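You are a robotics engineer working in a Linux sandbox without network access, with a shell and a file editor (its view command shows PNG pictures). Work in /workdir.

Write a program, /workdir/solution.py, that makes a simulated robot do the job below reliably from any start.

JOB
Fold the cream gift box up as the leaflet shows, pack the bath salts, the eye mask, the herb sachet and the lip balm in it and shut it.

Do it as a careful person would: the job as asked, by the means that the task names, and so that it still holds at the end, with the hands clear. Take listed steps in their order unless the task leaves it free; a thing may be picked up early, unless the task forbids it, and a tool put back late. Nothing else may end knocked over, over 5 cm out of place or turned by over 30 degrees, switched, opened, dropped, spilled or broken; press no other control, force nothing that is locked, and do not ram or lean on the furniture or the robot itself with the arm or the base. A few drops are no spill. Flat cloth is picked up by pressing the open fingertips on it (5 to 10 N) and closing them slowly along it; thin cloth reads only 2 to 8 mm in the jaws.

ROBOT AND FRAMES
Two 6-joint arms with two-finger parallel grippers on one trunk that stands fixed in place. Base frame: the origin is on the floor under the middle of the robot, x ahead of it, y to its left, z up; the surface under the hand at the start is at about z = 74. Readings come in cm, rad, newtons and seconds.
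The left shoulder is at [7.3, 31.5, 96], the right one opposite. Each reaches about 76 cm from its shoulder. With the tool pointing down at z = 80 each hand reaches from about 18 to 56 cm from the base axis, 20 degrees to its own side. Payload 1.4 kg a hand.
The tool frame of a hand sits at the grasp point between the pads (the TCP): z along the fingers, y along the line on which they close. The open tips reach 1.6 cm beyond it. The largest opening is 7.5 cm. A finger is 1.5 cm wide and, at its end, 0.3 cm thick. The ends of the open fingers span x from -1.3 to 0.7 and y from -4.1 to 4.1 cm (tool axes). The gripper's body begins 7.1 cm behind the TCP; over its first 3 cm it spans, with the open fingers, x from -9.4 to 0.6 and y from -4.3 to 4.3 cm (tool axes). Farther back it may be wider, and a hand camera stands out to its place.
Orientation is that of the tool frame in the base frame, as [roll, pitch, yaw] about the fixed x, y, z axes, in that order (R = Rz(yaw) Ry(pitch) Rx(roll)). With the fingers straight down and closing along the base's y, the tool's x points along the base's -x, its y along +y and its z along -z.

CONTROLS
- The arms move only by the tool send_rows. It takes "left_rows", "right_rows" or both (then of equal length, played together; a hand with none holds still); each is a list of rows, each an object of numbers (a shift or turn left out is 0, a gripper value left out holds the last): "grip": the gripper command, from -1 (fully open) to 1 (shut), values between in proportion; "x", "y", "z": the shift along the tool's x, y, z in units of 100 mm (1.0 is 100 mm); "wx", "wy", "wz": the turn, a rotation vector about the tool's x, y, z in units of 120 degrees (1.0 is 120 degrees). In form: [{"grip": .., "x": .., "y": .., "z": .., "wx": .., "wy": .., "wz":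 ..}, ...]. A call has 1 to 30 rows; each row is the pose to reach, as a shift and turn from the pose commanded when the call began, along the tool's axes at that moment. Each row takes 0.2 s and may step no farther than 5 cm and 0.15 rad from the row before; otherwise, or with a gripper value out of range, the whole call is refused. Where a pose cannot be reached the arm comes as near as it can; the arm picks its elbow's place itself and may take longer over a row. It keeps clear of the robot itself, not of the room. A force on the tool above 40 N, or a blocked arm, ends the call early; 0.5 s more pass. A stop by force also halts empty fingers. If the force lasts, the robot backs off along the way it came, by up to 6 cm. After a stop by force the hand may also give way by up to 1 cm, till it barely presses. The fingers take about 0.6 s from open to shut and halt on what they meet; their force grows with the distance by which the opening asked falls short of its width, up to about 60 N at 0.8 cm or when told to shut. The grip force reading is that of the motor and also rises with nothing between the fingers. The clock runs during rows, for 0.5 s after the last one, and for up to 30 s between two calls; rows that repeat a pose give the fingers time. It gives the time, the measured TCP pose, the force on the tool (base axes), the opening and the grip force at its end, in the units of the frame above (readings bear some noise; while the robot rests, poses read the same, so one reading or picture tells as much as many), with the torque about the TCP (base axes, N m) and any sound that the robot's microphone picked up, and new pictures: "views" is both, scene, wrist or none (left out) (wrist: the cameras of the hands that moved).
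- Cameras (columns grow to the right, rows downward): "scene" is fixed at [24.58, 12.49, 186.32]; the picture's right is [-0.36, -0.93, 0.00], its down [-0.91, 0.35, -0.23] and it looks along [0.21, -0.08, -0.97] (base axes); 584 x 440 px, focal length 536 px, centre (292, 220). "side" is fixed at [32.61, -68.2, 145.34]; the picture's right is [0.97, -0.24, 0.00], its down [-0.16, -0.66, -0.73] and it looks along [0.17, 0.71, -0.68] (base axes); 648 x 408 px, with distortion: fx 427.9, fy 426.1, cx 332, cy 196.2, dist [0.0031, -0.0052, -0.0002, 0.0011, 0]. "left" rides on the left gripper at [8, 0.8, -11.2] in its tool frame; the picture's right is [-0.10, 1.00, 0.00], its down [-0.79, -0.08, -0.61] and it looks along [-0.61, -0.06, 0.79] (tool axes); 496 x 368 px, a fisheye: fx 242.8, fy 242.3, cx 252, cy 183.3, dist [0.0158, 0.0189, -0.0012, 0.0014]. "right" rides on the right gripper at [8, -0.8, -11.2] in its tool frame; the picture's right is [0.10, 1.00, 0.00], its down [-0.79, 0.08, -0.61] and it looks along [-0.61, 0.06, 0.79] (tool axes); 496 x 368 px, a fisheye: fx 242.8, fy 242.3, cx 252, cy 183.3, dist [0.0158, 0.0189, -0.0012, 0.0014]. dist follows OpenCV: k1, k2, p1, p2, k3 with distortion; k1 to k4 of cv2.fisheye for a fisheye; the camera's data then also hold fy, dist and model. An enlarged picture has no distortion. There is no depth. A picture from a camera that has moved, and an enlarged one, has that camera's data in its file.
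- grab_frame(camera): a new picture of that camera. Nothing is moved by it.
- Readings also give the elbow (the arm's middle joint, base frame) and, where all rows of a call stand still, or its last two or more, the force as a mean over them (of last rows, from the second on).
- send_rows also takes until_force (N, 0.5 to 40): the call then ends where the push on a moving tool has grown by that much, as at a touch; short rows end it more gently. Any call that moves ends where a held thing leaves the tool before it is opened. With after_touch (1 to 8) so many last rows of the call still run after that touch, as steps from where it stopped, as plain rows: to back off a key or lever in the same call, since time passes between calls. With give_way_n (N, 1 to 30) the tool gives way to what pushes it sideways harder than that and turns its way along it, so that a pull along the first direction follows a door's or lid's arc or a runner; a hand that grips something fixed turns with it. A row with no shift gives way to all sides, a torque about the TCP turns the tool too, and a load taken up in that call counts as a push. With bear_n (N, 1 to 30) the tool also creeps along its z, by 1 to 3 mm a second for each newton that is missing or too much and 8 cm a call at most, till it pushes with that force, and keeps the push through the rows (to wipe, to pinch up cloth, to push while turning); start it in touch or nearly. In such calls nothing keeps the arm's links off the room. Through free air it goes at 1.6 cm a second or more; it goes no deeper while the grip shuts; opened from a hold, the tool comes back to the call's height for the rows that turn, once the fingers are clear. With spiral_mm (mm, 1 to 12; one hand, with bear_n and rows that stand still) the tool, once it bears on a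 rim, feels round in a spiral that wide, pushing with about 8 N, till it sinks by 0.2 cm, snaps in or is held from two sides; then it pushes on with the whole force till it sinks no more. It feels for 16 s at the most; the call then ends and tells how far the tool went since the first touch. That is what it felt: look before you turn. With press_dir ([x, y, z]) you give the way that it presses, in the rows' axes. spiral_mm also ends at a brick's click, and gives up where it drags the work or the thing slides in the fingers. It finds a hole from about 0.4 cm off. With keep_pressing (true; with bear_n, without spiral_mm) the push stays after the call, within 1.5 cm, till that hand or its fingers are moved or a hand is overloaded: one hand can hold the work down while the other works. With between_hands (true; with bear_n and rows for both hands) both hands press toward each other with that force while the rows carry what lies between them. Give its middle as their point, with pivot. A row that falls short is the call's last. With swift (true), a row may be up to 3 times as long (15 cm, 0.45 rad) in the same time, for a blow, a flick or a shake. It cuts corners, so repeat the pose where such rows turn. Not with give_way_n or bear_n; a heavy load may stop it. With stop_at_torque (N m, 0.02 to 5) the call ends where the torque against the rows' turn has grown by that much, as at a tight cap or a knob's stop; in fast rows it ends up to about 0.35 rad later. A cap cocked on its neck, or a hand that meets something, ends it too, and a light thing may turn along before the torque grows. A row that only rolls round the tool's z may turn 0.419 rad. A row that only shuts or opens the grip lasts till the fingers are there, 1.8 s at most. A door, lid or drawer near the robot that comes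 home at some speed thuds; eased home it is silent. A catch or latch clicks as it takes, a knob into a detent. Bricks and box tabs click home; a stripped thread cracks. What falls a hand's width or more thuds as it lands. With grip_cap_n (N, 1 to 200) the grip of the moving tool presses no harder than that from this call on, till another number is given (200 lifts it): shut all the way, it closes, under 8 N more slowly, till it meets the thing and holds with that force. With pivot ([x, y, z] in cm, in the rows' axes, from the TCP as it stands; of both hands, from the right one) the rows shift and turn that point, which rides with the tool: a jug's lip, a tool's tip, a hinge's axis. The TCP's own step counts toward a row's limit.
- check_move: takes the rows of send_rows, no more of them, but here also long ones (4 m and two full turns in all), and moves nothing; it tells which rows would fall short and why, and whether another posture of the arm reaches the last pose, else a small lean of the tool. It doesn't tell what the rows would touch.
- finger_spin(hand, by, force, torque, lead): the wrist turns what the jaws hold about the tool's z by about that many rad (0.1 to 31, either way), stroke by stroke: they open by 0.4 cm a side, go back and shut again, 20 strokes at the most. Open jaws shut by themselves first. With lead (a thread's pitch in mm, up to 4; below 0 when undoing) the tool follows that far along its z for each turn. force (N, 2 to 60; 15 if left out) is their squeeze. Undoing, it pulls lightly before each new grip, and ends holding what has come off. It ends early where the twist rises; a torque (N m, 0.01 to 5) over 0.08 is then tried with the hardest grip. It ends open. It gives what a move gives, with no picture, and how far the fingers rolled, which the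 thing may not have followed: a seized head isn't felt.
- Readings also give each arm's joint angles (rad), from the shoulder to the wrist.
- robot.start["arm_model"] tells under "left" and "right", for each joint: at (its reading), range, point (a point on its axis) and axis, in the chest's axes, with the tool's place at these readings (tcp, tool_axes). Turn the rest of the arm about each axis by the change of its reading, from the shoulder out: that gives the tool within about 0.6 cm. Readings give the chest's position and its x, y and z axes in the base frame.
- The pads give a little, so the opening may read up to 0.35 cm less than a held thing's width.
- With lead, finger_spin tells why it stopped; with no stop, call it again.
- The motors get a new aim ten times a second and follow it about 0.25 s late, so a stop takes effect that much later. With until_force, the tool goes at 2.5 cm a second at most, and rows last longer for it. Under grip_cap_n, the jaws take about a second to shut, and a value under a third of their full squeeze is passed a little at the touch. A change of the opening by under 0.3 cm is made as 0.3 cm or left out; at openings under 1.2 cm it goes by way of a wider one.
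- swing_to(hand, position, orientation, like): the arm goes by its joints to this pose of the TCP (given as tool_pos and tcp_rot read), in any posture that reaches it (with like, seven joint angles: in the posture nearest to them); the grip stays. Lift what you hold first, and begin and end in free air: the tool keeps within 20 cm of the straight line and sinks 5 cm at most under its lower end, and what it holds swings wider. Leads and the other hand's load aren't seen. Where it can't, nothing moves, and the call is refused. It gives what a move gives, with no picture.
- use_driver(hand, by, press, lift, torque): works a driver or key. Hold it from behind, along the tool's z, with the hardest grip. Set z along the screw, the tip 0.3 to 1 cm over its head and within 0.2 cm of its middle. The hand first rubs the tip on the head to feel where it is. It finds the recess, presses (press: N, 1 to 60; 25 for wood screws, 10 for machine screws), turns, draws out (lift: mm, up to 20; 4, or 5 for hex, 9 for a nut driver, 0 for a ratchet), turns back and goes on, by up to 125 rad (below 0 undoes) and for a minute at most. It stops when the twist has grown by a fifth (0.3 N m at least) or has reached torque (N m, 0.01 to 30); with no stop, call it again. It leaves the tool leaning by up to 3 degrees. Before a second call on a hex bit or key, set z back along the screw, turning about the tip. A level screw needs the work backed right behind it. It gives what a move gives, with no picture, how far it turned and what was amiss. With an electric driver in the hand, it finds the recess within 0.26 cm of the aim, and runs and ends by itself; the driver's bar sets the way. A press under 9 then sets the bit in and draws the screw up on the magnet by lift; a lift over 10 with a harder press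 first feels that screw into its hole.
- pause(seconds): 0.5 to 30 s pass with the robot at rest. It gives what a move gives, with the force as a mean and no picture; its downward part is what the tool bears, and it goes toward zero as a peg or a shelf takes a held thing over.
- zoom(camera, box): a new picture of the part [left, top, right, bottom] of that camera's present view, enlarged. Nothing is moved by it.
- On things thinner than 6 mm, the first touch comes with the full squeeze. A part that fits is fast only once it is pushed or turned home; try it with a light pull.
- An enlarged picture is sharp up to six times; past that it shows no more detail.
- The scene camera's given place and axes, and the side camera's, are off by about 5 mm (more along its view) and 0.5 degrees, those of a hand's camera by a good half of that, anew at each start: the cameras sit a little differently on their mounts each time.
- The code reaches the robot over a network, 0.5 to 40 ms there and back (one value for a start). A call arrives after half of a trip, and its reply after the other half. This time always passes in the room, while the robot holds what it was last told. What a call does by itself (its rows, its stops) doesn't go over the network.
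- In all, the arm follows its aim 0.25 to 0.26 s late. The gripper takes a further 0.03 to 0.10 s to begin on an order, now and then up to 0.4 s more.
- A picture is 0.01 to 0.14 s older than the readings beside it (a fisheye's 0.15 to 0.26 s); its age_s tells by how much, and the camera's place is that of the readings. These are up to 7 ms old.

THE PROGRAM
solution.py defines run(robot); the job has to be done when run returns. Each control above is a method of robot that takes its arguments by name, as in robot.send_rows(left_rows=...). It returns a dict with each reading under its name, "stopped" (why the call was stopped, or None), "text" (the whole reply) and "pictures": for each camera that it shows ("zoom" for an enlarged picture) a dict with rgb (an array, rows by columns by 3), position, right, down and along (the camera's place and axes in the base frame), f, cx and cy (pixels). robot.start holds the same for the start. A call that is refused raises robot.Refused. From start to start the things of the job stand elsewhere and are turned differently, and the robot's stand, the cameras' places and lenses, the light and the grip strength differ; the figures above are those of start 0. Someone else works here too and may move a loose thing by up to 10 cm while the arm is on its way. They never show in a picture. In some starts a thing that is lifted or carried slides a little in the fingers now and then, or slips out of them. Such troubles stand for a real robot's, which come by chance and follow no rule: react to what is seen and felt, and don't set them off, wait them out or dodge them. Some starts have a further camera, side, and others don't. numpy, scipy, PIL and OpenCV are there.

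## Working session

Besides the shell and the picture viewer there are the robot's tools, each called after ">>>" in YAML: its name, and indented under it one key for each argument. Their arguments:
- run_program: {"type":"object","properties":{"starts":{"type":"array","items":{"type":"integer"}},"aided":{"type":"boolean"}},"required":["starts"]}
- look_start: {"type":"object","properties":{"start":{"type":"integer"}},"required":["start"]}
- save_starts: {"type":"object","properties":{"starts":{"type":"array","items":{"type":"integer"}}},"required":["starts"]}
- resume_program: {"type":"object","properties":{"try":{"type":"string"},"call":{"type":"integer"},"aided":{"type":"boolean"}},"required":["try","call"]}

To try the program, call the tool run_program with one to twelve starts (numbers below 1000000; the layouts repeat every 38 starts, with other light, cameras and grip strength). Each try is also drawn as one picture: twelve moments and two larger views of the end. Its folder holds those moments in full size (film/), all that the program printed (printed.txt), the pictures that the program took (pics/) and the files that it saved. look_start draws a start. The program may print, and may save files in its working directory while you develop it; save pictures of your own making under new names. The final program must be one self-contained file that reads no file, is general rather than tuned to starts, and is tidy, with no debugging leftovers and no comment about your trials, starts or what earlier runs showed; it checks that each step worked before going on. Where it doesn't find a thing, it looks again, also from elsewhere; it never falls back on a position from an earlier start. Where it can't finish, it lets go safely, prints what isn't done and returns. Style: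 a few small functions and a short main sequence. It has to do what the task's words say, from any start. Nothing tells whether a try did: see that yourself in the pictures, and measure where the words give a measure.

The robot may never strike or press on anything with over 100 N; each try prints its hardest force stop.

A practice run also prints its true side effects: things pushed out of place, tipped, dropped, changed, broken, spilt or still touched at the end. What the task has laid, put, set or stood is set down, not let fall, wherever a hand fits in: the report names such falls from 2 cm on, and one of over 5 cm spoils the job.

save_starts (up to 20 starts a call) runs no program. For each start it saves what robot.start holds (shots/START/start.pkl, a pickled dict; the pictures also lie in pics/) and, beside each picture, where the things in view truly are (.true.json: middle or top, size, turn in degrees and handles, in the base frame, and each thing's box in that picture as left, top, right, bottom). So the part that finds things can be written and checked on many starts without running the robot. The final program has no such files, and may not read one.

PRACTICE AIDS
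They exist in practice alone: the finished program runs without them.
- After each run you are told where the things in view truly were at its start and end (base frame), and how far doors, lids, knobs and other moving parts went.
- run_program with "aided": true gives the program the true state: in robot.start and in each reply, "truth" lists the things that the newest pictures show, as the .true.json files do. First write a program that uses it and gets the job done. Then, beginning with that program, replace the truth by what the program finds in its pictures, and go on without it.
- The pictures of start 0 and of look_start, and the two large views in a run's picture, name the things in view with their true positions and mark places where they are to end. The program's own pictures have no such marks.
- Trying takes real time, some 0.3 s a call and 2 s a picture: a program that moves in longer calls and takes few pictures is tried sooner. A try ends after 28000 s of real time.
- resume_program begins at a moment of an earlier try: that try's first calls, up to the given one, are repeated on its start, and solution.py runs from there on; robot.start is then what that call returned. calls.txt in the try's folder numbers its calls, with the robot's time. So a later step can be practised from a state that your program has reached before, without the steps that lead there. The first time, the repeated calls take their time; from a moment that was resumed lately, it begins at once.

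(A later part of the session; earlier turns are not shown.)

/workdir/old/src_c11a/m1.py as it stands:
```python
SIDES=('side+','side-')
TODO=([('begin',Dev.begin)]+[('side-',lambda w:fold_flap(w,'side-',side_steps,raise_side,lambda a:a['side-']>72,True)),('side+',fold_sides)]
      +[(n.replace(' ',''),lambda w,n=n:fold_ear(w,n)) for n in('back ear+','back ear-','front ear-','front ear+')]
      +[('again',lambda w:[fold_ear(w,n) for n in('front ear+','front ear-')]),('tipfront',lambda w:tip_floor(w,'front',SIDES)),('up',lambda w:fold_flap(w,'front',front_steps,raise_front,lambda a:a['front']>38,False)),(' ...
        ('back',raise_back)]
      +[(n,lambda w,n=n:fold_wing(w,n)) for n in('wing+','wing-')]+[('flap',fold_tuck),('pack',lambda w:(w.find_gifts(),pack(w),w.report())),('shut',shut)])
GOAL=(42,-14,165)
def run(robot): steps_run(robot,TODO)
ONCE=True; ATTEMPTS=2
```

```bash
cd /workdir && cat src/watch.py src/place.py
```

```text
# ---------------------------------------------------------------- keeping track by the cameras

def seen(work, pic, arm=None):
    blockers = np.vstack([arm_balls(each.hand, each.q + work.belief[each.hand], each.width) for each in work.arms])
    return View(work.belief, pic, arm, blockers, work.tints.get(arm and arm.hand, 0.0), work.edge)


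def hand_view(work, arm):
    work.belief.stray(arm.hand)
    return seen(work, work.robot.grab_frame(camera=arm.hand)["pictures"][arm.hand], arm)


def box_view(work):
    """The scene camera's picture, enlarged round the box."""
    pic, points = work.scene, carry(work.belief.box, work.card())
    middle, size = (points.min(0) + points.max(0)) / 2, 2 * np.array([pic["cx"], pic["cy"]])
    part = size * min(1.0, (np.ptp(points, axis=0).max() / 2 + 26) * pic["f"] / np.linalg.norm(middle - pic["position"]) / size[1])
    corner = np.clip(pixels(pic, carry(inverse(camera_pose(pic)), middle)) - part / 2, 0, size - part)
    return seen(work, work.robot.zoom(camera="scene", box=[int(v) for v in (*corner, *(corner + part))])["pictures"]["zoom"])


def locate(work, views):
    """Fits the box to pictures, and searches the first one if it isn't where it was. Returns how far it has moved."""
    belief = work.belief
    belief.doubt("box", [0.2, 0.2, 0, 0.015])
    (x, y, _, yaw), was, before = belief["box"], belief.box, (belief.x.copy(), belief.P.copy())
    share = np.mean([fit_box(view) for view in views])
    if share < 0.55:
        unmoved, (belief.x, belief.P), near = (belief.x, belief.P), before, np.arange(-12, 13, 2)
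        belief.assume("box", find_box(views[0], x + near, y + near, np.degrees(yaw) + np.arange(-30, 31, 10)), [1.0, 1.0, 0.05, 0.06])
        if np.mean([fit_box(view) for view in views]) < share + 0.1:
            belief.x, belief.P = unmoved
    return np.dot(apart(was, belief.box), (1, 12))


def aim(work, arm):
    """Corrects where a hand is taken to be beside the box, by a picture from where it stands."""
    if locate(work, [box_view(work), hand_view(work, arm)]) > 2.5:
        raise Trouble("the box has been moved")


def read_box(work, views):
    """The front wall's top is too narrow to be read."""
    work.belief.doubt("creases", [0.8 * (name != "top") for name in CREASES])
    for name, angle in work.expected.items():
        work.belief.assume(name, angle, 10.0)
    locate(work, views)
    amiss = [name for name, support in zip(CREASES, sum(view.support for view in views)) if support < -10 and name != "top"]
    likely = {**{name: work.belief.angles[name] for name in amiss}, **work.expected}
    if likely:
        read_creases(work.belief, views, likely)
        locate(work, views)


def look(work, arm=None, away=False):
    """Finds where the box is, and how far the creases that were worked on, or are amiss, have come.
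    The arm's camera helps; then that arm may go away, out of the scene camera's view."""
    views = [hand_view(work, arm)] if arm else []
    if away:
        read_box(work, [box_view(work), *views])
        park(work, arm)
    read_box(work, [box_view(work), *views])
    work.expected = {}


def calibrate(work, arm):
    """Three pictures of the flat blank tell the joints' offsets and the hand camera's place."""
    side = SIDE[arm.hand]
    for spot, towards, tilt, camera, width in (((0, 0, 14), 140, 15, 160, OPEN), ((4, 2, 7), 120, 35, 120, 0), ((-5, 2, 7), 70, 20, 70, 0)):
        places = np.linspace(work.belief["box"][:3] + np.multiply(spot, [1, side, 1]), [32, side * 10, TABLE + 12], 9)
        pose, _ = cheapest([(k / 3, rigid(lean(side * towards, tilt, side * camera), place)) for k, place in enumerate(places)],
                           lambda pose, _: awkward(work, arm.hand, joints_for(arm.hand, pose), OPEN, work.panels({}))[0])
        travel(work, arm, pose, width)
        work.robot.pause(seconds=0.5)
        view = hand_view(work, arm)
        fit_fingertips(view)
        locate(work, [box_view(work), view])
    park(work, arm)


def table_views(work):
    """Pictures of the table: the scene camera's, then the hands' from one place after another."""
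    withdraw(work)
    yield seen(work, work.robot.grab_frame(camera="scene")["pictures"]["scene"])
    for arm, (x, y, camera) in product(work.arms, ((33, 22, 180), (40, 30, 135), (30, 0, 150))):
        with suppress(Trouble):
            travel(work, arm, rigid(lean(180, 10, SIDE[arm.hand] * camera), [x, SIDE[arm.hand] * y, TABLE + 20]), OPEN)
        yield hand_view(work, arm)


def seek_gifts(work, names):
    for view in table_views(work):
        found = {name: find_gift(view, name, work.ground) for name in names}
        work.gifts.update({name: place for name, place in found.items() if place is not None})
        names = [name for name in names if found[name] is None]
        if not names:
            return
    raise Trouble(f"the {names[0]} isn't to be found")


def see_gift(work, view, name):
    """Brings a gift's place up to date, and tells how far off it was."""
    was, place = work.gifts[name], find_gift(view, name, work.ground)
    if place is None:
        seek_gifts(work, [name])
        return np.inf
    work.gifts[name] = np.array([*place[:3], was[3] + (place[3] - was[3] + np.pi / 2) % np.pi - np.pi / 2])
    return np.linalg.norm((work.gifts[name] - was) * [1, 1, 1, 3])


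def survey(work):
    """Finds the table's edge and colour, the leaflet and the blank in the pictures from the start."""
    pictures = work.robot.start["pictures"]
    work.scene = pictures["scene"]
    work.edge = table_edge(seen(work, work.scene))
    for arm in (None, *work.arms):
        work.tints[arm and arm.hand] = table_tint(seen(work, pictures[arm.hand if arm else "scene"], arm), work.edge)
    view = seen(work, work.scene)
    work.things = find_leaflet(view, work.edge)
    work.belief.assume("box", find_box(view, work.edge + np.arange(3, 40, 3), range(-45, 20, 3), range(0, 360, 15)), SPREAD["box"])
    fit_box(view)


def get_ready(work):
    for arm in work.arms:
        park(work, arm)
    for arm in work.arms:
        calibrate(work, arm)
    seek_gifts(work, list(GIFTS))
    row = np.array(list(work.gifts.values()))[:, :2]
    along = np.linalg.svd(row - row.mean(0))[2][0]
    work.board = placed([*row.mean(0), TABLE, np.arctan2(-along[0], along[1])])
    balls = carry(work.board, plane(np.linspace(-4.5, 4.5, 4), np.linspace(-13, 13, 11), BOARD[2]).reshape(-1, 3))
    work.things = np.vstack([work.things, np.pad(balls, ((0, 0), (0, 1)), constant_values=2.0)])


# ---------------------------------------------------------------- putting the box where the hands have room

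EASY = 4.0          # a plan that costs less is good enough
DRAG_FORCE = 8.0


@contextmanager
def supposing(work, place):
    """Lets the box stand elsewhere, in thought."""
    index, real = work.belief.index["box"], work.belief["box"]
    work.belief.x[index] = place
    yield
    work.belief.x[index] = real


def clearance(work, points, place):
    """The least by which the card is clear of things and of the trunk, and its middle behind the table's edge."""
    points = carry(placed(place), points)
    return min(gap_between(np.pad(points, ((0, 0), (0, 1))), work.things) - 1.5, points[:, 0].min() - TRUNK_FRONT - 1.5,
               points[:, 0].mean() - work.edge - 3, place[0] - work.edge - 4)


def walls_up(work):
    return [name for name in ("side+", "side-") if work.belief.angles[name] > 60]


def free_places(work, liked):
    """Places to which the box can be slid, those near the one liked or its mirror image first. A flat blank keeps its turn."""
    here, points, places = work.belief["box"], work.card(), []
    for more, (x, y, yaw) in ((0, liked), (5, (liked[0], -liked[1], 180 - liked[2]))):
        turns = np.radians(yaw + np.arange(-45, 46, 15)) if walls_up(work) else here[3:]
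        for ahead, aside, turned in product(max(-3, work.edge + 4.2 - x) + np.arange(0, 19, 3), range(-24, 13, 4), turns):
            cost = more + np.hypot(ahead, aside / 2) + 8 * (1 - np.cos(turned - np.radians(yaw))) ** 0.5
            places.append((cost, x + ahead, y + aside, here[2], here[3] + (turned - here[3] + np.pi) % (2 * np.pi) - np.pi))
    least = min(clearance(work, points, here) - 0.3, 0)
    return (place for place in np.array(sorted(places))[:, 1:] if clearance(work, points, place) > 0
            and all(clearance(work, points, on_way) > least for on_way in np.linspace(here, place, 12)))


def holds(work):
    """Ways to take hold of the box, with their cost: jaws on a side wall, or else a finger on the floor."""
    now = work.belief.angles
    if walls_up(work):
        return [(abs(spot) / 20 + (slant / 30) ** 2, wall_hold(name, 86, spot, slant, camera))
                for name, spot, slant, camera in product(walls_up(work), (0, -3, 3), (0, -20, 20), (1, -1))]
    return [((tilt / 50) ** 2 + np.hypot(*spot) / 30, Step(rigid(lean(way, tilt, way + camera), [*spot, CARD]), 0.0, now, -np.eye(3), DRAG_FORCE))
            for spot, way, tilt, camera in product(((0, 0), (0, -5), (0, 5), (5, 0)), range(0, 360, 45), (8, 25), (0, 90, -90))]


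def slide(work, place):
    """Slides the box towards a place, as far as one hand can with one hold."""
    here, gripped = work.belief["box"], bool(walls_up(work))

    def cost(option, budget):
        arm, step, part = option
        total = 0.0
        for at in np.linspace(here + part * (place - here), here, 4):
            with supposing(work, at):
                total = max(total, stroke_cost(work, arm, [step, drawn_back(step)], PANELS)[0])
            if total > min(budget, UNFIT):
                return np.inf
        return total

    best, _ = cheapest([(so_far + 6 * (1 - part), (arm, step, part)) for so_far, step in holds(work)
                        for arm in work.arms for part in (1.0, 0.6, 0.3)], cost)
    if not best:
        raise Trouble("no hand can move the box")
    arm, step, part = best
    park(work, arm.partner)
    travel(work, arm, work.belief.box @ drawn_back(step).pose, 3.5 * gripped)
    aim(work, arm)
    here = work.belief["box"]
    arm.move(work.belief.box @ step.pose, pace=1.0)
    push = np.zeros(3) if gripped else DRAG_FORCE * (0.5 * unit((place - here)[:3] * [1, 1, 0]) - UP)
    arm.grip(0, hold=1) if gripped else arm.press(push * UP)
    held, start = inverse(work.belief.box) @ arm.goal, arm.pose
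    arm.follow([arm.wanted] * 2, push=push)
    arm.move(*[placed(at) @ held for at in np.linspace(here, here + part * (place - here), 9)[1:]], pace=1.2, push=push, hold=2)
    end = arm.goal[:3, 3] + start[:3, 3] - carry(work.belief.box, held[:3, 3])
    for _ in range(2):
        arm.shift(np.clip(end - arm.pose[:3, 3], -1.5, 1.5) * [1, 1, 0], pace=0.5, push=push)
    box = arm.pose @ inverse(start) @ work.belief.box
    turned = rotvec(box[:3, :3] @ work.belief.box[:3, :3].T)[2] * gripped
    work.belief.assume("box", [*box[:2, 3], here[2], here[3] + turned], [1.0, 1.0, 0.05, 0.06])
    arm.grip(3.0, hold=1) if gripped else arm.follow([arm.wanted] * 3)
    arm.move(arm.goal @ rigid(np.eye(3), -4 * UP), pace=1.5)
    look(work, arm)
    return part == 1


def bring(work, place):
    let_go(work)
    for attempt in range(5):
        if slide(work, place):
            return
    raise Trouble("the box doesn't get to its place")


def with_room(work, liked, plan):
    """plan() gives a cost and what is to be done; if that is too awkward where the box stands, the box is moved first."""
    for attempt in range(4):
        cost, *found = plan()
        if cost < EASY * (1 + attempt) and cost < UNFIT:
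            return found
        let_go(work)
        tried = []
        for place in islice(free_places(work, liked), 60):
            with supposing(work, place):
                tried.append((plan()[0], place))
            if tried[-1][0] < 0.75 * EASY + len(tried) / 15:
                break
        lowest, place = min(tried, key=lambda pair: pair[0], default=(np.inf, None))
        if lowest < min(cost - 1, UNFIT):
            bring(work, place)
        elif cost < UNFIT:
            return plan()[1:]
    raise Trouble("the hands find no room for it")
```

```bash
cd /workdir && cat src/pack.py src/m1.py tools/mk.py
```

```text
# ---------------------------------------------------------------- packing

BERTHS = list(product((-3.7, 3.7), (-2.7, 3.6)))
INSIDE = np.array([[-8.5, -7.05], [8.5, 7.4]])
GIFT_GRIP = 8.0
CARRY_HEIGHT = TABLE + 9.0
GRASPS = [((pitch / 35) ** 2 + (roll / 8) ** 2, (camera, pitch, roll))
          for camera, pitch, roll in product((1, -1), (0, 15, 30, 42, -15), (0, 9, -9))]


def grasp(camera, pitch, roll):
    """The hand's pose in a gift's own frame, with the jaws across its width."""
    R = turn(UP, 90 - 90 * camera) @ turn([1, 0, 0], roll) @ turn([0, 1, 0], pitch) @ frame(-UP, [1, 0, 0])
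    return rigid(R, R @ [0.5, 0, 0.5])


def berth_pose(name, berth, way, pitch, roll):
    """A gift in the box; it may be set down on one edge first."""
    R = turn(UP, way) @ turn([1, 0, 0], roll) @ turn([0, 1, 0], pitch)
    return rigid(R, [*berth, CARD + np.abs(R[2]) @ GIFTS[name].size / 2])


def reach_cost(work, arm, pose, width):
    """For fingers that go down among the gifts."""
    if joint_margin(arm.hand, pose) < 0.06:
        return np.inf
    return awkward(work, arm.hand, joints_for(arm.hand, shifted(pose, 3.5 * UP)), width, work.panels({}))[0]


def plan_packing(work, name, berth):
    """The cost, the arm, its grasp and the gift's pose in the box."""
    width, options = GIFTS[name].size[1], []
    for arm, (cost, option) in product(work.arms, GRASPS):
        cost += reach_cost(work, arm, placed(work.gifts[name]) @ grasp(*option), OPEN)
        options += [(cost + (pitch / 10) ** 2 + (roll / 15) ** 2, (arm, grasp(*option), berth_pose(name, berth, way, pitch, roll)))
                    for way, pitch, roll in product((0, 180), (0, -10, 10), (0, -12, 12)) if cost < UNFIT]

    def cost(option, budget):
        pose = option[2] @ option[1]
        return stroke_cost(work, option[0], [Step(pose, width + 1, {}), Step(shifted(pose, 7 * UP), width + 1, {})], ("floor",))[0]

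    best, lowest = cheapest(options, cost)
    return (lowest, *(best or (None,) * 3))


def next_gift(work, names):
    """The plan for the first of these gifts; the berths are shared out so that the others get in, too."""
    free = [berth for berth in BERTHS if berth not in work.packed.values()]
    plans = {pair: plan_packing(work, *pair) for pair in product(names, free)}
    berths = min(permutations(free), key=lambda berths: sum(min(plans[pair][0], 20 + 10 * (pair[0] == names[0])) for pair in zip(names, berths)))
    return (*plans[names[0], berths[0]], names[0], berths[0])


def grasp_cost(work, place):
    return min(cost + reach_cost(work, arm, placed(place) @ grasp(*option), OPEN) for arm, (cost, option) in product(work.arms, GRASPS))


def draw_nearer(work, name):
    """Takes a far gift by its ends and brings it along the board to where a hand can grip its sides."""
    def cost(option, budget):
        return max(reach_cost(work, option[0], placed(place) @ option[1], OPEN) for place in (here, there))

    here = work.gifts[name]
    there = min((np.array([*carry(work.board, [0, y, 0])[:2], *here[2:]]) for y in range(-11, 12, 2)),
                key=lambda place: grasp_cost(work, place) + abs(np.linalg.norm(place - here) - 6) / 8)
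    best, lowest = cheapest([((pitch / 35) ** 2 + (roll / 8) ** 2 + abs(y), (arm, rigid(turn(UP, 90), [0, y, 0.1]) @ grasp(camera, pitch, roll)))
                             for arm, camera, pitch, roll, y in product(work.arms, (1, -1), (15, 30, 42, 51, -20, -33), (0, 7, -7), (0, 1, -1))], cost)
    if lowest > UNFIT:
        raise Trouble(f"the {name} is out of reach")
    arm, held = best
    if pick(work, arm, name, held, GIFTS[name].size[0]):
        lower(arm, placed(there) @ held, 3.5)
        work.gifts[name] = there


def pick(work, arm, name, held, width):
    """Comes over a gift, following it if it has been moved, and takes it up. Tells whether it is in the hand."""
    park(work, arm.partner)
    for _ in range(3):
        if reach_cost(work, arm, placed(work.gifts[name]) @ held, OPEN) > UNFIT:
            return False
        travel(work, arm, shifted(placed(work.gifts[name]) @ held, 3.5 * UP), min(width + 2.6, OPEN))
        if see_gift(work, hand_view(work, arm), name) < 1.5:
            break
    else:
        return False
    pose = placed(work.gifts[name]) @ held
    arm.move(shifted(pose, 2.5 * UP), pace=1.0)
    arm.settle(0.12)
    arm.move(pose, pace=0.6)
    arm.settle(0.25)
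    arm.grip(0, hold=4, grip_cap_n=GIFT_GRIP)
    gripped = abs(arm.width - width) < 0.6
    if not gripped:
        arm.grip(OPEN)
    arm.shift(3.5 * UP, pace=1.2)
    return gripped and abs(arm.width - width) < 0.6


def lower(arm, pose, height):
    """Comes down from that height, sets a gift down, lets go of it and rises again."""
    arm.move(shifted(pose, height * UP), shifted(pose, 3 * UP), pace=1.0)
    arm.settle(0.15)
    arm.move(shifted(pose, 0.8 * UP), pace=0.5)
    arm.settle(0.15)
    arm.move(pose, pace=0.4, push=-1.5 * UP, hold=1)
    arm.press(0 * UP)
    arm.grip(min(arm.width + 1.6, OPEN), hold=1, grip_cap_n=200)
    arm.shift(height * UP, pace=1.2)


def put_in(work, arm, name, held, target):
    """Carries a gift into the box, following the box if it has been moved."""
    arm.move(arm.goal @ rigid(np.eye(3), (CARRY_HEIGHT - arm.goal[2, 3]) / arm.goal[2, 2] * UP), pace=1.5)
    for _ in range(3):
        travel(work, arm, at_height(work.belief.box @ target @ held, CARRY_HEIGHT))
        view = hand_view(work, arm)
        if arm.width < GIFTS[name].size[1] - 0.7:
            return
        if locate(work, [box_view(work), view]) < 2:
            return lower(arm, work.belief.box @ target @ find_in_hand(view, name, held), 7.5)
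    raise Trouble("the box doesn't stay in its place")


def pack_gift(work, arm, held, target, name):
    """If the gift can't be taken to the box, it is put back."""
    if pick(work, arm, name, held, GIFTS[name].size[1]):
        try:
            put_in(work, arm, name, held, target)
        except Trouble:
            travel(work, arm, shifted(placed(work.gifts[name]) @ held, 5 * UP))
            lower(arm, placed(work.gifts[name]) @ held, 5.0)
        view = hand_view(work, arm)
        locate(work, [box_view(work), view])
        see_gift(work, view, name)


def room_beside(work, name):
    """The least gap between a gift and the box's walls; negative if it isn't within them."""
    corners = carry(inverse(work.belief.box) @ placed(work.gifts[name]), CORNERS * GIFTS[name].size)[:, :2]
    return min((corners - INSIDE[0]).min(), (INSIDE[1] - corners).min())


def pack(work):
    let_go(work)
    for attempt in range(14):
        left = [name for name in GIFTS if name not in work.packed]
        near = [name for name in left if grasp_cost(work, work.gifts[name]) < 2.5]
        if not left:
            return
        if not near:
            draw_nearer(work, min(left, key=lambda name: work.gifts[name][0]))
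            continue
        arm, held, target, name, berth = with_room(work, FOR_PACKING, lambda: next_gift(work, near))
        pack_gift(work, arm, held, target, name)
        if room_beside(work, name) > -0.5:
            work.packed[name] = berth
    raise Trouble("the gifts don't get into the box")


# ---------------------------------------------------------------- shutting

TUCK_GRIP = 30.0
FRONT = ("front", "top", "inner", "front ear+", "front ear-")


def lid_step(option, back, lid, flap, roll, width, load=0.0):
    """The jaws straddle the lid's far end and the tuck flap, with one finger behind the lid."""
    spot, camera, pitch = option
    angles, rolled = {"back": back, "lid": lid, "flap": flap}, turn([1, 0, 0], roll)
    panel = folded(angles)["lid"]
    tip = carry(panel, [spot, 27.6, 0]) - np.interp(back + lid, (105, 158), (4.4, 3.5)) * turn([1, 0, 0], max(roll, back + lid - 90)) @ UP
    R = rolled @ turn([0, 1, 0], pitch) @ frame(-UP, [camera, 0, 0])
    return Step(rigid(R, tip - rolled[:, 1] * width / 2), width, angles, panel[:3, :3], load)


def lowering_steps(now, option):
    back, lid, flap = now["back"], now["lid"], now["flap"]
    stops = [stop for stop in ((55, 43, flap, -15, OPEN, 1), (79, 51, flap, 0, 7.0, 1.5), (88, 70, flap, 13, 6.0, 3)) if stop[0] + stop[1] > back + lid + 5]
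    steps = [lid_step(option, *row) for row in stages((back, lid, flap, -20, OPEN, 0), *stops, by=4)]
    return [steps[0]._replace(pose=shifted(steps[0].pose, by)) for by in ([0, 3.5, 6], [0, 1.5, 0])] + steps


def tucking_steps(option, width):
    return [lid_step(option, 90, *row) for row in ((81, 112, 26, width, 4), (85, 95, 17, 4.6, 5), (90, 90, 0, 4.6, 8))]


def choose_stop(work, arm, steps, others):
    """Shut fingers before the front wall, leaning away from it; the box would slide off otherwise."""
    options = [((pitch / 30) ** 2 + abs(spot - steps[0].pose[0, 3]) / 3 + roll / 100,
                rigid(turn([1, 0, 0], roll) @ turn([0, 1, 0], pitch) @ frame(-UP, [camera, 0, 0]), [spot, -8.5, 3.3]))
               for spot, camera, roll, pitch in product((0, -2, 2), (1, -1), (35, 45, 57), (0, -20, 20, -35, 35))]
    return cheapest(options, lambda pose, _: stroke_cost(work, arm, [Step(pose, 0.0, {})], FRONT, others)[0])


def tuck_in(work, arm, option):
    """The jaws pinch the tuck flap under, steer it behind the front wall, and press the lid home."""
    if np.linalg.norm(arm.lack) > 1.8:
        raise Trouble("the lid catches on the walls")
    arm.grip(0, hold=4, grip_cap_n=TUCK_GRIP)
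    work.note(arm, tucking_steps(option, 3)[0], np.array([arm.width]))
    if not 1.0 < arm.width < 4.0:
        raise Trouble("the jaws miss the tuck flap")
    first, *rest = tucking_steps(option, arm.width)
    sweep(work, arm, [first])
    if arm.lack[2] < -1.6:
        raise Trouble("the tuck flap catches on the front wall")
    sweep(work, arm, rest)
    arm.press(work.turned([0, -5, -11]))
    work.robot.pause(seconds=CREEP)
    work.note(arm, rest[-1], np.array([arm.width]))
    arm.follow([arm.wanted] * 3)
    arm.shift(7 * UP)


def shut(work):
    def keys(option):
        return tucking_steps(option, 3.0)[::2] + lowering_steps(work.belief.angles, option)[::4]

    options = [((pitch / 25) ** 2 + abs(spot) / 10, (spot, camera, pitch)) for spot, camera, pitch in product((0, -2, 2), (1, -1), (0, 12, -12, 24, -24))]
    arm, option, stop = with_room(work, FOR_SHUTTING, lambda: share_out(work, options, keys, ("lid", "flap", *FRONT), choose_stop))
    stand_back(work, arm)
    travel(work, arm.partner, work.belief.box @ shifted(stop, [0, -1.5, 0]), 0)
    aim(work, arm.partner)
    arm.partner.move(work.belief.box @ stop, pace=0.5)
    travel(work, arm, work.belief.box @ lowering_steps(work.belief.angles, option)[0].pose, OPEN)
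    aim(work, arm)
    steps = lowering_steps(work.belief.angles, option)
    arm.move(*[work.belief.box @ step.pose for step in steps[:2]], pace=1.2)
    work.expected = {"back": 87, "lid": 94, "flap": 85}
    sweep(work, arm, steps[2:])
    tuck_in(work, arm, option)
    withdraw(work)
    look(work)
    if work.belief.angles["back"] + work.belief.angles["lid"] < 168:
        raise Trouble("the lid doesn't stay shut")
TODO=[('survey',survey),('ready',get_ready),('sides',fold_sides),('ears',fold_ears),('up',fold_front),('front',roll_front),('back',fold_back),('lid',fold_lid),('pack',pack),('shut',shut)]
def run(robot): steps_run(robot,TODO)
"""mk.py main.py [until] [run from]"""
import sys,glob,pickle,base64,py_compile,os
mods=os.environ.get('MODS','kin model cam est see arm body plan watch fold place pack').split()
a=sys.argv[1:]+[None]*4
src=''.join(open(f'/workdir/src/{m}.py').read() for m in mods)+open('/workdir/src/dev.py').read()+'\n'+open('/workdir/src/'+a[0]).read()
state=None
if a[2]:
    r=a[2].split(':'); d=sorted(glob.glob('/workdir/runs/%03d_'%int(r[0])+('start'+r[1] if r[1:] else '*')))[0]; m=pickle.load(open(d+'/log.pkl','rb'))['marks'][a[3]]
    state=base64.b64encode(pickle.dumps(m)); print(os.path.basename(d),'call',m['n'])
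open('/workdir/solution.py','w').write(src+f'\nUNTIL={a[1]!r}\nFROM={a[3]!r}\nSTATE={state!r}\n'); py_compile.compile('/workdir/solution.py',doraise=True)
```

```bash
cd /workdir && cat src/est.py src/see.py
```

```text
# ---------------------------------------------------------------- what is known, and how well

CREASES = [name for name in PANELS if name != "floor"]
MOUNT = [0.3] * 3 + [0.007] * 3
OFFSETS = [0.017, 0.028, 0.035, 0.05, 0.03, 0.04]
PLAY = [0.004, 0.005, 0.005, 0.005, 0.004, 0.004]       # how far the joints' offsets stray from their usual ones
SPREAD = {"left": OFFSETS, "right": OFFSETS, "left camera": MOUNT, "right camera": MOUNT,
          "scene camera": [0.4, 0.4, 1.2, 0.006, 0.006, 0.001], "sway": [0.08] * 3 + [0.004] * 3,
          "box": [2.0, 2.0, 0.05, 0.1], "creases": [0.2] * len(CREASES), "usual left": OFFSETS, "usual right": OFFSETS}


class Belief:
    """Kalman estimate of the joints' offsets, the cameras' mounts, the box's place and its creases' angles."""

    def __init__(self):
        ends = np.cumsum([len(s) for s in SPREAD.values()])
        self.index = {name: np.arange(end - len(s), end) for (name, s), end in zip(SPREAD.items(), ends)}
        self.index.update({name: self.index["creases"][[k]] for k, name in enumerate(CREASES)})
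        self.x = np.zeros(ends[-1])
        self.P = np.diag(np.concatenate(list(SPREAD.values())) ** 2)

    def __getitem__(self, name):
        return self.x[self.index[name]]

    def assume(self, name, value, spread):
        i = self.index[name]
        self.x[i], self.P[i, :], self.P[:, i] = value, 0, 0
        self.P[i, i] = np.square(spread)

    def doubt(self, name, spread):
        self.P[self.index[name], self.index[name]] += np.square(spread)

    def stray(self, hand):
        """In a new posture, the joints' offsets are the usual ones again, within their play."""
        i, usual = self.index[hand], self.index["usual " + hand]
        self.x[i], self.P[i, :] = self.x[usual], self.P[usual, :]
        self.P[:, i] = self.P[:, usual]
        self.doubt(hand, PLAY)

    def slopes(self, predict, names):
        """The prediction, and how it changes with each of the unknowns named."""
        base = predict()
        J = np.zeros((*base.shape, len(self.x)))
        for i in np.concatenate([self.index[name] for name in names]):
            self.x[i] += 1e-4
            J[..., i] = (predict() - base) / 1e-4
            self.x[i] -= 1e-4
        return base, J

    def fuse(self, before, J, miss, noise, slack, worth=1.0):
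        """One step of a robust update of the estimate `before`. Returns the covariance that goes with it."""
        miss = miss + J @ (self.x - before)
        step, prior = self.x - before, np.linalg.inv(self.P)
        for wide in (4.0, 2.0, 1.0, 1.0):
            weight = worth / noise ** 2 / (1 + ((miss - J @ step) / (wide * np.maximum(slack, noise))) ** 2)
            P = np.linalg.inv(prior + J.T @ (J * weight[:, None]))
            step = P @ J.T @ (weight * miss)
        self.x = before + step
        return P

    def learn(self, predict, names, seen, noise):
        base, J = self.slopes(predict, names)
        spread = np.sqrt(((J @ self.P) * J).sum(1))
        self.P = self.fuse(self.x.copy(), J, seen - base, np.full(len(J), noise), spread)

    @property
    def box(self):
        return placed(self["box"])

    @property
    def angles(self):
        return dict(zip(CREASES, self["creases"]))


CREAM = (0.335, 0.015)


class View:
    """A picture together with the way its camera's true pose follows from the belief."""

    def __init__(self, belief, pic, arm, blockers, tint, edge):
        self.belief, self.pic, self.arm, self.blockers = belief, pic, arm, blockers
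        self.name, self.support = arm.hand if arm else "scene", np.zeros(len(CREASES))
        self.q = arm.q if arm else None
        self.mount = inverse(arm.read_pose) @ camera_pose(pic) if arm else camera_pose(pic)
        self.unknowns = [self.name + " camera", "sway"] + ([self.name] if arm else [])
        rgb = cv2.GaussianBlur(pic["rgb"].astype(np.float32), (0, 0), 0.7)
        self.light = rgb.mean(2)
        self.chroma = (np.log(rgb + 6) @ [[1, -0.5], [0, 1], [-1, -0.5]] - tint).astype(np.float32)
        self.slope = np.dstack(np.gradient(np.log(self.light + 20))[::-1])
        self.table = self.coloured((0, 0), (0.07, 0.05))
        self.cream = self.coloured(CREAM, (0.1, 0.07))
        (ahead, _, up), (x, _, z) = np.moveaxis(rays(pic) @ self.camera()[:3, :3].T, 2, 0), self.camera()[:3, 3]
        self.over_table = ((up < 0) & (ahead * (z - TABLE) > (x - edge) * up)).astype(np.float32)
        self.card = (self.cream - self.table) * self.over_table

    def coloured(self, chroma, tolerance):
        """For each pixel, from 0 to 1, whether it has this warmth and greenness, counted from the table's."""
        off = np.linalg.norm((self.chroma - chroma) / tolerance, axis=2)
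        return (np.clip(4 - 3.5 * off, 0, 1) * (self.light > 40)).astype(np.float32)

    def on_hand(self):
        return self.mount @ nudge(self.belief[self.name + " camera"])

    def camera(self):
        if not self.arm:
            return self.on_hand() @ nudge(self.belief["sway"] * [1, 1, 6, 0, 0, 0.7])
        return self.arm.true_pose(self.q) @ nudge(self.belief["sway"]) @ self.on_hand()

    def pixels(self, points):
        return pixels(self.pic, carry(inverse(self.camera()), points))

    def at(self, image, points):
        """An image's values where these points fall; 0 outside the picture."""
        return sample(image, self.pixels(points), cv2.BORDER_CONSTANT)

    def scale(self, points):
        """Pixels to the cm."""
        return self.pic["f"] / np.linalg.norm(points - self.camera()[:3, 3], axis=-1)

    def shows(self, points):
        """Which points lie in the picture, with no arm in front of them."""
        camera, size = self.camera(), np.array(self.light.shape[::-1])
        local, balls = carry(inverse(camera), points), carry(inverse(camera), self.blockers[:, :3])
        far, uv = np.linalg.norm(local, axis=1)[:, None], pixels(self.pic, local)
        along = np.clip(local / far @ balls.T, 0, far)
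        past = np.sqrt(np.maximum((balls ** 2).sum(1) - 2 * along * (local / far @ balls.T) + along ** 2, 0))
        hidden = (past < 1.15 * self.blockers[:, 3] + 0.2) & (np.linalg.norm(balls, axis=1) > self.blockers[:, 3] + 3)
        return ~hidden.any(1) & np.all((uv > 6) & (uv < size - 6), 1) & (local[:, 2] > 0.4 * far[:, 0])


def outline_samples():
    """Points along the panels' edges in the flat blank: panel number, place and outward direction."""
    found = []
    for k, (_, _, _, outline) in enumerate(PANELS.values()):
        corners = np.array(outline, float)
        sign = np.sign(cv2.contourArea(corners.astype(np.float32), True))
        for a, b in zip(corners, np.roll(corners, -1, 0)):
            along = unit(b - a)
            for s in np.arange(0.3, np.linalg.norm(b - a) - 0.2, 0.5):
                found.append([k, *(a + s * along), CARD / 2, sign * along[1], -sign * along[0], 0])
    found = np.array(found)
    return found[:, 0].astype(int), found[:, 1:4], found[:, 4:]


EDGE_PANEL, EDGE_POINT, EDGE_OUT = outline_samples()
EDGE_WORTH = 0.25       # neighbouring points err alike, so each counts for less


def panel_poses(belief):
    return belief.box @ np.array(list(folded(belief.angles).values()))


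def place_points(poses, points):
    return np.einsum("nij,nj->ni", poses[:, :3, :3], points) + poses[:, :3, 3]


def first_hits(poses, eye, points):
    """For rays from the eye through the points, where each first meets a panel (1 is at the point)."""
    local = (np.vstack([eye, points]) - poses[:, None, :3, 3]) @ poses[:, :3, :3]
    start, ray = local[:, :1], local[:, 1:] - local[:, :1]
    t = (np.reshape([0.02, CARD - 0.02], (2, 1, 1)) - start[..., 2]) / (ray[..., 2] + 1e-9)
    cell = np.clip((start[..., :2] + t[..., None] * ray[..., :2] + 35) * 10, 0, 699).astype(int)
    hit = PANEL_MASKS[np.arange(len(poses))[:, None], cell[..., 1], cell[..., 0]] & (t > 0)
    return np.where(hit, t, np.inf).min((0, 1))


PANEL_MASKS = np.array([cv2.fillPoly(np.zeros((700, 700), np.uint8), [((np.array(o) + 35) * 160 - 8).astype(np.int32)], 1, shift=4)
                        for _, _, _, o in PANELS.values()])


def outlines(view):
    """The edge points that show against the table: panel, place in the blank, and outward direction in the picture."""
    poses, eye = panel_poses(view.belief), view.camera()[:3, 3]
    T = poses[EDGE_PANEL]
    middle = place_points(T, EDGE_POINT)
    local_eye = np.einsum("nji,nj->ni", T[:, :3, :3], eye - middle)
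    far_face = -np.sign(local_eye[:, 2]) * np.sign((local_eye * EDGE_OUT).sum(1))
    points = EDGE_POINT + far_face[:, None] * UP * CARD / 2
    along = np.cross(UP, EDGE_OUT)
    across = np.cross(along, local_eye)
    across *= (np.sign((across * EDGE_OUT).sum(1)) / np.linalg.norm(across, axis=1))[:, None]
    uv = view.pixels(place_points(T, points))
    tangent = view.pixels(place_points(T, points + 0.05 * along)) - uv
    normal = tangent[:, ::-1] * [1, -1] / (np.linalg.norm(tangent, axis=1)[:, None] + 1e-9)
    normal *= np.sign((normal * (view.pixels(place_points(T, points + 0.05 * across)) - uv)).sum(1))[:, None]
    clear = np.all([np.isinf(first_hits(poses, eye, place_points(T, points + gap * across))) for gap in (0.2, 0.7)], 0)
    keep = clear & view.shows(middle) & (sample(view.over_table, uv + 4 * normal) > 0.5)
    return EDGE_PANEL[keep], points[keep], normal[keep]


def nearest_edges(view, uv, normal, reach):
    """How far out along each normal the card ends in the picture, whether it does, and whether it is too dark to tell."""
    s = np.arange(-reach.max() - 3, reach.max() + 3.01, 0.5)
    line = uv[:, None] + normal[:, None] * s[None, :, None]
    warmth = np.mean([sample(view.chroma, line + aside * normal[:, None, ::-1] * [1, -1])[..., 0] for aside in (-2, 0, 2)], 0)
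    warmth, light = np.clip(warmth, 0.02, 0.3), sample(view.light, line)
    drop = (warmth[:, :-4] - warmth[:, 4:]) * (np.minimum(light[:, :-4], light[:, 4:]) > 42)
    k = (drop * (np.abs(s[2:-2]) <= reach[:, None]))[:, 1:-1].argmax(1) + 1
    a, b, c = (drop[np.arange(len(k)), k + d] for d in (-1, 0, 1))
    return s[2:-2][k] + 0.25 * np.clip((a - c) / (a - 2 * b + c - 1e-9), -1, 1), b > 0.08, sample(view.light, uv) < 60


def fit_box(view):
    """Brings the belief in line with the box's outline in a picture. Returns the share of it that was found, and notes
    how well each panel is borne out."""
    belief = view.belief
    belief.assume("sway", 0, SPREAD["sway"])
    before = belief.x.copy()
    for most in (45, 25, 14, 8, 4, 3):
        panel, points, normal = outlines(view)
        if len(panel) < 10:
            return 0.0
        uv, J = belief.slopes(lambda: view.pixels(place_points(panel_poses(belief)[panel], points)),
                              view.unknowns + ["box", "creases"])
        J = np.einsum("ni,nij->nj", normal, J)
        reach = np.clip(2.5 * np.sqrt(((J @ belief.P) * J).sum(1)), 3, most)
        miss, found, dark = nearest_edges(view, uv, normal, reach)
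        P = belief.fuse(before, J[found], miss[found], np.ones(found.sum()), reach[found] / 4, EDGE_WORTH)
    belief.P, found = P, found & (np.abs(miss) < 2)
    view.support = np.bincount(panel, np.where(found, 3, dark - 1), len(PANELS))[1:]
    return found.sum() / ((found | ~dark).sum() + 2)


def fit_fingertips(view):
    """Learns where the hand camera sits from the dark fingertips against the card."""
    half = view.arm.width / 2 + 0.17
    tips = np.array([[0.6, y, 0.03] for y in ((-half, half) if half > 2 else (0.0,))])

    def predict():
        return pixels(view.pic, carry(inverse(view.on_hand()), tips)).ravel()

    seen = []
    for u, v in predict().reshape(-1, 2):
        grid = np.stack(np.meshgrid(u + np.arange(-18, 18, 0.25), v + np.arange(-18, 30, 0.25)), -1)
        patch = sample(view.light, grid)
        dark = patch < np.mean(np.percentile(patch, [5, 70]))
        count, labels = cv2.connectedComponents(dark.astype(np.uint8))
        rows, columns = np.nonzero(labels == np.argmax(np.bincount(labels[-1], dark[-1], count)))
        if np.percentile(patch, 70) < 2 * np.percentile(patch, 5) or not 8 < rows.min() < 150:
            return False
        top = rows < rows.min() + 8
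        seen += [grid[rows[top], columns[top], 0].mean(), grid[rows.min(), 0, 1]]
    view.belief.learn(predict, [view.name + " camera"], np.array(seen), 0.5)
    return True


# ---------------------------------------------------------------- reading the creases' angles

TRUST = 1.5         # how much the likely angles count against the pictures


def lineage(name):
    return [name] + lineage(PANELS[name][0]) if name else []


def covered(image, outlines_in_pixels):
    """The sum of an image over the area within the outlines."""
    mask = np.zeros(image.shape, np.uint8)
    for uv in outlines_in_pixels:
        cv2.fillPoly(mask, [np.round(np.clip(uv, -4000, 4000) * 8).astype(np.int32)], 1, shift=3)
    return cv2.mean(image, mask)[0] * cv2.countNonZero(mask)


def agreement(view, poses, moved):
    """How well a picture bears the panels out: by the card within their outline, and by the edges of the moved ones."""
    eye = view.camera()[:3, 3]
    uv = view.pixels(place_points(poses[EDGE_PANEL], EDGE_POINT))
    area = covered(view.card, [uv[EDGE_PANEL == k] for k in range(len(poses))]) / view.scale(poses[0, :3, 3]) ** 2
    T, out = np.tile(poses[EDGE_PANEL[moved]], (2, 1, 1)), np.tile(EDGE_OUT[moved], (2, 1))
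    flat = np.vstack([EDGE_POINT[moved] + face * UP for face in (-CARD / 2, CARD / 2)])
    points = place_points(T, flat)
    seen = (view.shows(points) & (first_hits(poses, eye, place_points(T, flat + 0.12 * out)) > 1)).reshape(2, -1)
    uv = view.pixels(points)
    along = (view.pixels(place_points(T, flat + 0.1 * np.cross(UP, out))) - uv) * 10
    length, slope = np.linalg.norm(along, axis=1) + 1e-6, sample(view.slope, uv)
    across = (np.abs(slope[:, 0] * along[:, 1] - slope[:, 1] * along[:, 0]) - 2 * np.abs((slope * along).sum(1))) / length
    weight = (seen / np.maximum(seen.sum(0), 1)).ravel() * length / view.scale(points)
    within = view.pixels(place_points(T, flat - 0.6 * out))
    breadth = np.abs(((within - uv) * along[:, ::-1]) @ [1, -1]) / length / view.scale(points)
    return area + weight @ (np.tanh(np.maximum(across, 0) / 0.03) - 0.25 - breadth * (1 - sample(view.cream, within)))


def climb(score, start, spread, rounds=12):
    """The best point near a start, found by drawing ever more narrowly round the best ones so far."""
    random, tried = np.random.default_rng(0), [(score(start), np.array(start))]
    shape = np.diag(np.square(spread) * np.ones(len(start)))
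    for _ in range(rounds):
        tried += [(score(x), x) for x in random.multivariate_normal(tried[0][1], shape, 8 * len(start))]
        tried.sort(key=lambda pair: -pair[0])
        shape = 0.3 * shape + np.cov([x for _, x in tried[:3 * len(start)]], rowvar=False)
    return tried[0]


def read_creases(belief, views, likely):
    """Turns these creases, in thought, from their likely angles to where the pictures agree best with them."""
    names = [name for name in CREASES if name in likely]
    expected = np.array([likely[name] for name in names], float)
    moved = np.array([bool(set(names) & set(lineage(name))) for name in PANELS])[EDGE_PANEL]

    def score(angles):
        poses = belief.box @ np.array(list(folded({**belief.angles, **dict(zip(names, angles))}).values()))
        return sum(agreement(view, poses, moved) for view in views) - TRUST * np.log1p(((angles - expected) / 6) ** 2).sum()

    alone = np.eye(len(names))
    against_next = [one - other for (name, one), (child, other) in product(zip(names, alone), repeat=2) if PANELS[child][0] == name]
    best = expected
    for way in [*alone, *against_next] * min(len(names), 2):
        best = max([best] + [angles for by in range(-120, 121, 3) if np.all(np.abs((angles := best + by * way) - 48) < 64)], key=score)
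    for name, angle in zip(names, climb(score, best, 5.0, 4 * min(len(names), 3))[1]):
        belief.assume(name, angle, 2.0)


# ---------------------------------------------------------------- finding things

LEAFLET = np.array([21.0, 9.65, 26.5])      # it stands like a tent: half its width, half its depth, its height
PAPER = (0.2, 0.0)
CORNERS = np.array(list(product((-0.5, 0.5), repeat=3)))


def plane(xs, ys, z):
    return np.stack(np.meshgrid(xs, ys, [z], indexing="ij"), -1)[:, :, 0]


def table_edge(view):
    """How far ahead the table begins: the farthest line across the picture of those near the robot."""
    xs = np.arange(10, 42, 0.2)
    picture = sample(view.pic["rgb"], view.pixels(plane(xs, np.arange(-60, 50, 0.5), TABLE))).astype(float)
    step = np.percentile(np.linalg.norm(picture[4:] - picture[:-4], axis=2), 45, axis=1)
    last = np.nonzero(step >= min(max(0.22 * step.max(), 9), step.max()))[0].max()
    return xs[2 + np.argmax(step * (np.abs(np.arange(len(step)) - last) < 6))]


def table_tint(view, edge):
    """The table's colour as this camera shows it."""
    points = plane(edge + np.arange(3, 32), np.arange(-55, 55), TABLE).reshape(-1, 3)
    chroma = view.at(view.chroma, points)[view.shows(points)]
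    return np.median(chroma[np.argsort(chroma[:, 0])][len(chroma) // 10:len(chroma) * 3 // 10], 0)


def best_place(view, image, points, weights, xs, ys, turns, z=TABLE):
    """Where a thing's weighted points show best in an image, and how well (1 at most)."""
    def score(place):
        return view.at(image, carry(placed([*place[:2], z, np.radians(place[2])]), points)) @ weights / np.abs(weights).sum()

    starts = sorted((max(product(xs, ys, [yaw]), key=score) for yaw in turns), key=score)[-3:]
    found, (x, y, yaw) = max((climb(score, start, [1.5, 1.5, 6]) for start in starts), key=lambda pair: pair[0])
    return found, np.array([x, y, z, np.radians(yaw)])


def find_box(view, xs, ys, turns):
    poses = np.array(list(folded(view.belief.angles).values()))[EDGE_PANEL[::3]]
    points = np.vstack([place_points(poses, (EDGE_POINT + out * EDGE_OUT)[::3]) for out in (-2.0, -0.5, 0.5)])
    return best_place(view, view.card, points, np.repeat([1, 1, -1], len(poses)), xs, ys, turns)[1]


def find_leaflet(view, edge):
    """The room that the leaflet takes up."""
    face = [[x, v - 1, v] for x, v in product(np.linspace(-0.96, 0.96, 14), np.linspace(0.03, 0.97, 10))]
    beside = [[x, -1.08, 0] for x in np.linspace(-1, 1, 30)] + [[x, v - 1, v] for x, v in product((-1.04, 1.04), np.linspace(0, 1, 10))]
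    _, place = best_place(view, view.coloured(PAPER, (0.06, 0.05)) - view.table, np.array(face + beside) * LEAFLET,
                          np.repeat([1, -1], [len(face), len(beside)]), edge + np.arange(39, 78, 3), range(-45, 25, 4), range(-130, -49, 10))
    balls = np.array([[x, side * (1 - v), v] for x, side, v in product(np.linspace(-1, 1, 11), (1, -1), np.linspace(0.04, 1, 7))])
    return np.pad(carry(placed(place), balls * (LEAFLET - 1.5)), ((0, 0), (0, 1)), constant_values=2.6)


def gift_image(view, name):
    """1 where a picture has a gift's colour, less for the glare on its top, and -1 for the table, the board or the card."""
    along, across = np.moveaxis(view.chroma @ turn(UP, GIFTS[name].hue)[:2, :2], 2, 0)
    own = np.clip((along - 0.11 - 2.2 * np.abs(across)) / 0.08, 0, 1)
    usual = np.percentile(np.append(view.light[view.table > 0.5], 128), 90)
    glare = np.clip(10 * (view.light / usual - 1.05), 0, 1) * (view.chroma[..., 0] < 0.17)
    return (own + (1 - own) * (0.3 * glare - (1 - glare) * view.coloured((0.17, 0.0), (0.28, 0.09)))).astype(np.float32)


def gift_fit(view, image, pose, size):
    """The number of pixels of a gift's colour within its outline at that pose, less that of the ground."""
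    return covered(image, [cv2.convexHull(view.pixels(carry(pose, CORNERS * np.subtract(size, 0.08))).astype(np.float32))])


def find_gift(view, name, ground):
    """Where a picture shows a gift, if it does. ground(x, y) is the height of what it would lie on."""
    image, size = gift_image(view, name), np.array(GIFTS[name].size)
    points = plane(np.arange(12, 84, 0.5), np.arange(-55, 60, 0.5), TABLE + 2)
    colour = cv2.blur(np.maximum(2 * view.at(image, points) - 1, 0), (9, 9))
    x, y, _ = points.reshape(-1, 3)[colour.argmax()]
    z = ground(x, y) + size[2] / 2
    whole = size[0] * size[1] * view.scale([x, y, z]) ** 2

    def score(place):
        return gift_fit(view, image, placed(place), size) / whole - 0.015 * (place[2] - z) ** 2

    share, place = max((climb(score, (x, y, z, yaw), (0.8, 0.8, 0.5 if view.arm else 0.001, 0.4), 16) for yaw in (0, 1, 2)), key=lambda pair: pair[0])
    view.area = share, colour.max()
    return place if share > 0.25 and colour.max() > 0.05 else None


def find_in_hand(view, name, held):
    """The hand's pose in the frame of the gift that it holds, which may have slid or tilted between the pads."""
    image, pose = gift_image(view, name), view.arm.pose

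    def slid(x, z, pitch):
        return held @ rigid(turn([0, 1, 0], 10 * pitch), [x, 0, z])

    def score(by):
        return gift_fit(view, image, pose @ inverse(slid(*by)), GIFTS[name].size) / view.scale(pose[:3, 3]) ** 2 - 1.5 * np.log1p(np.square(by) / 0.25).sum()

    return slid(*climb(score, np.zeros(3), 0.6)[1])
```

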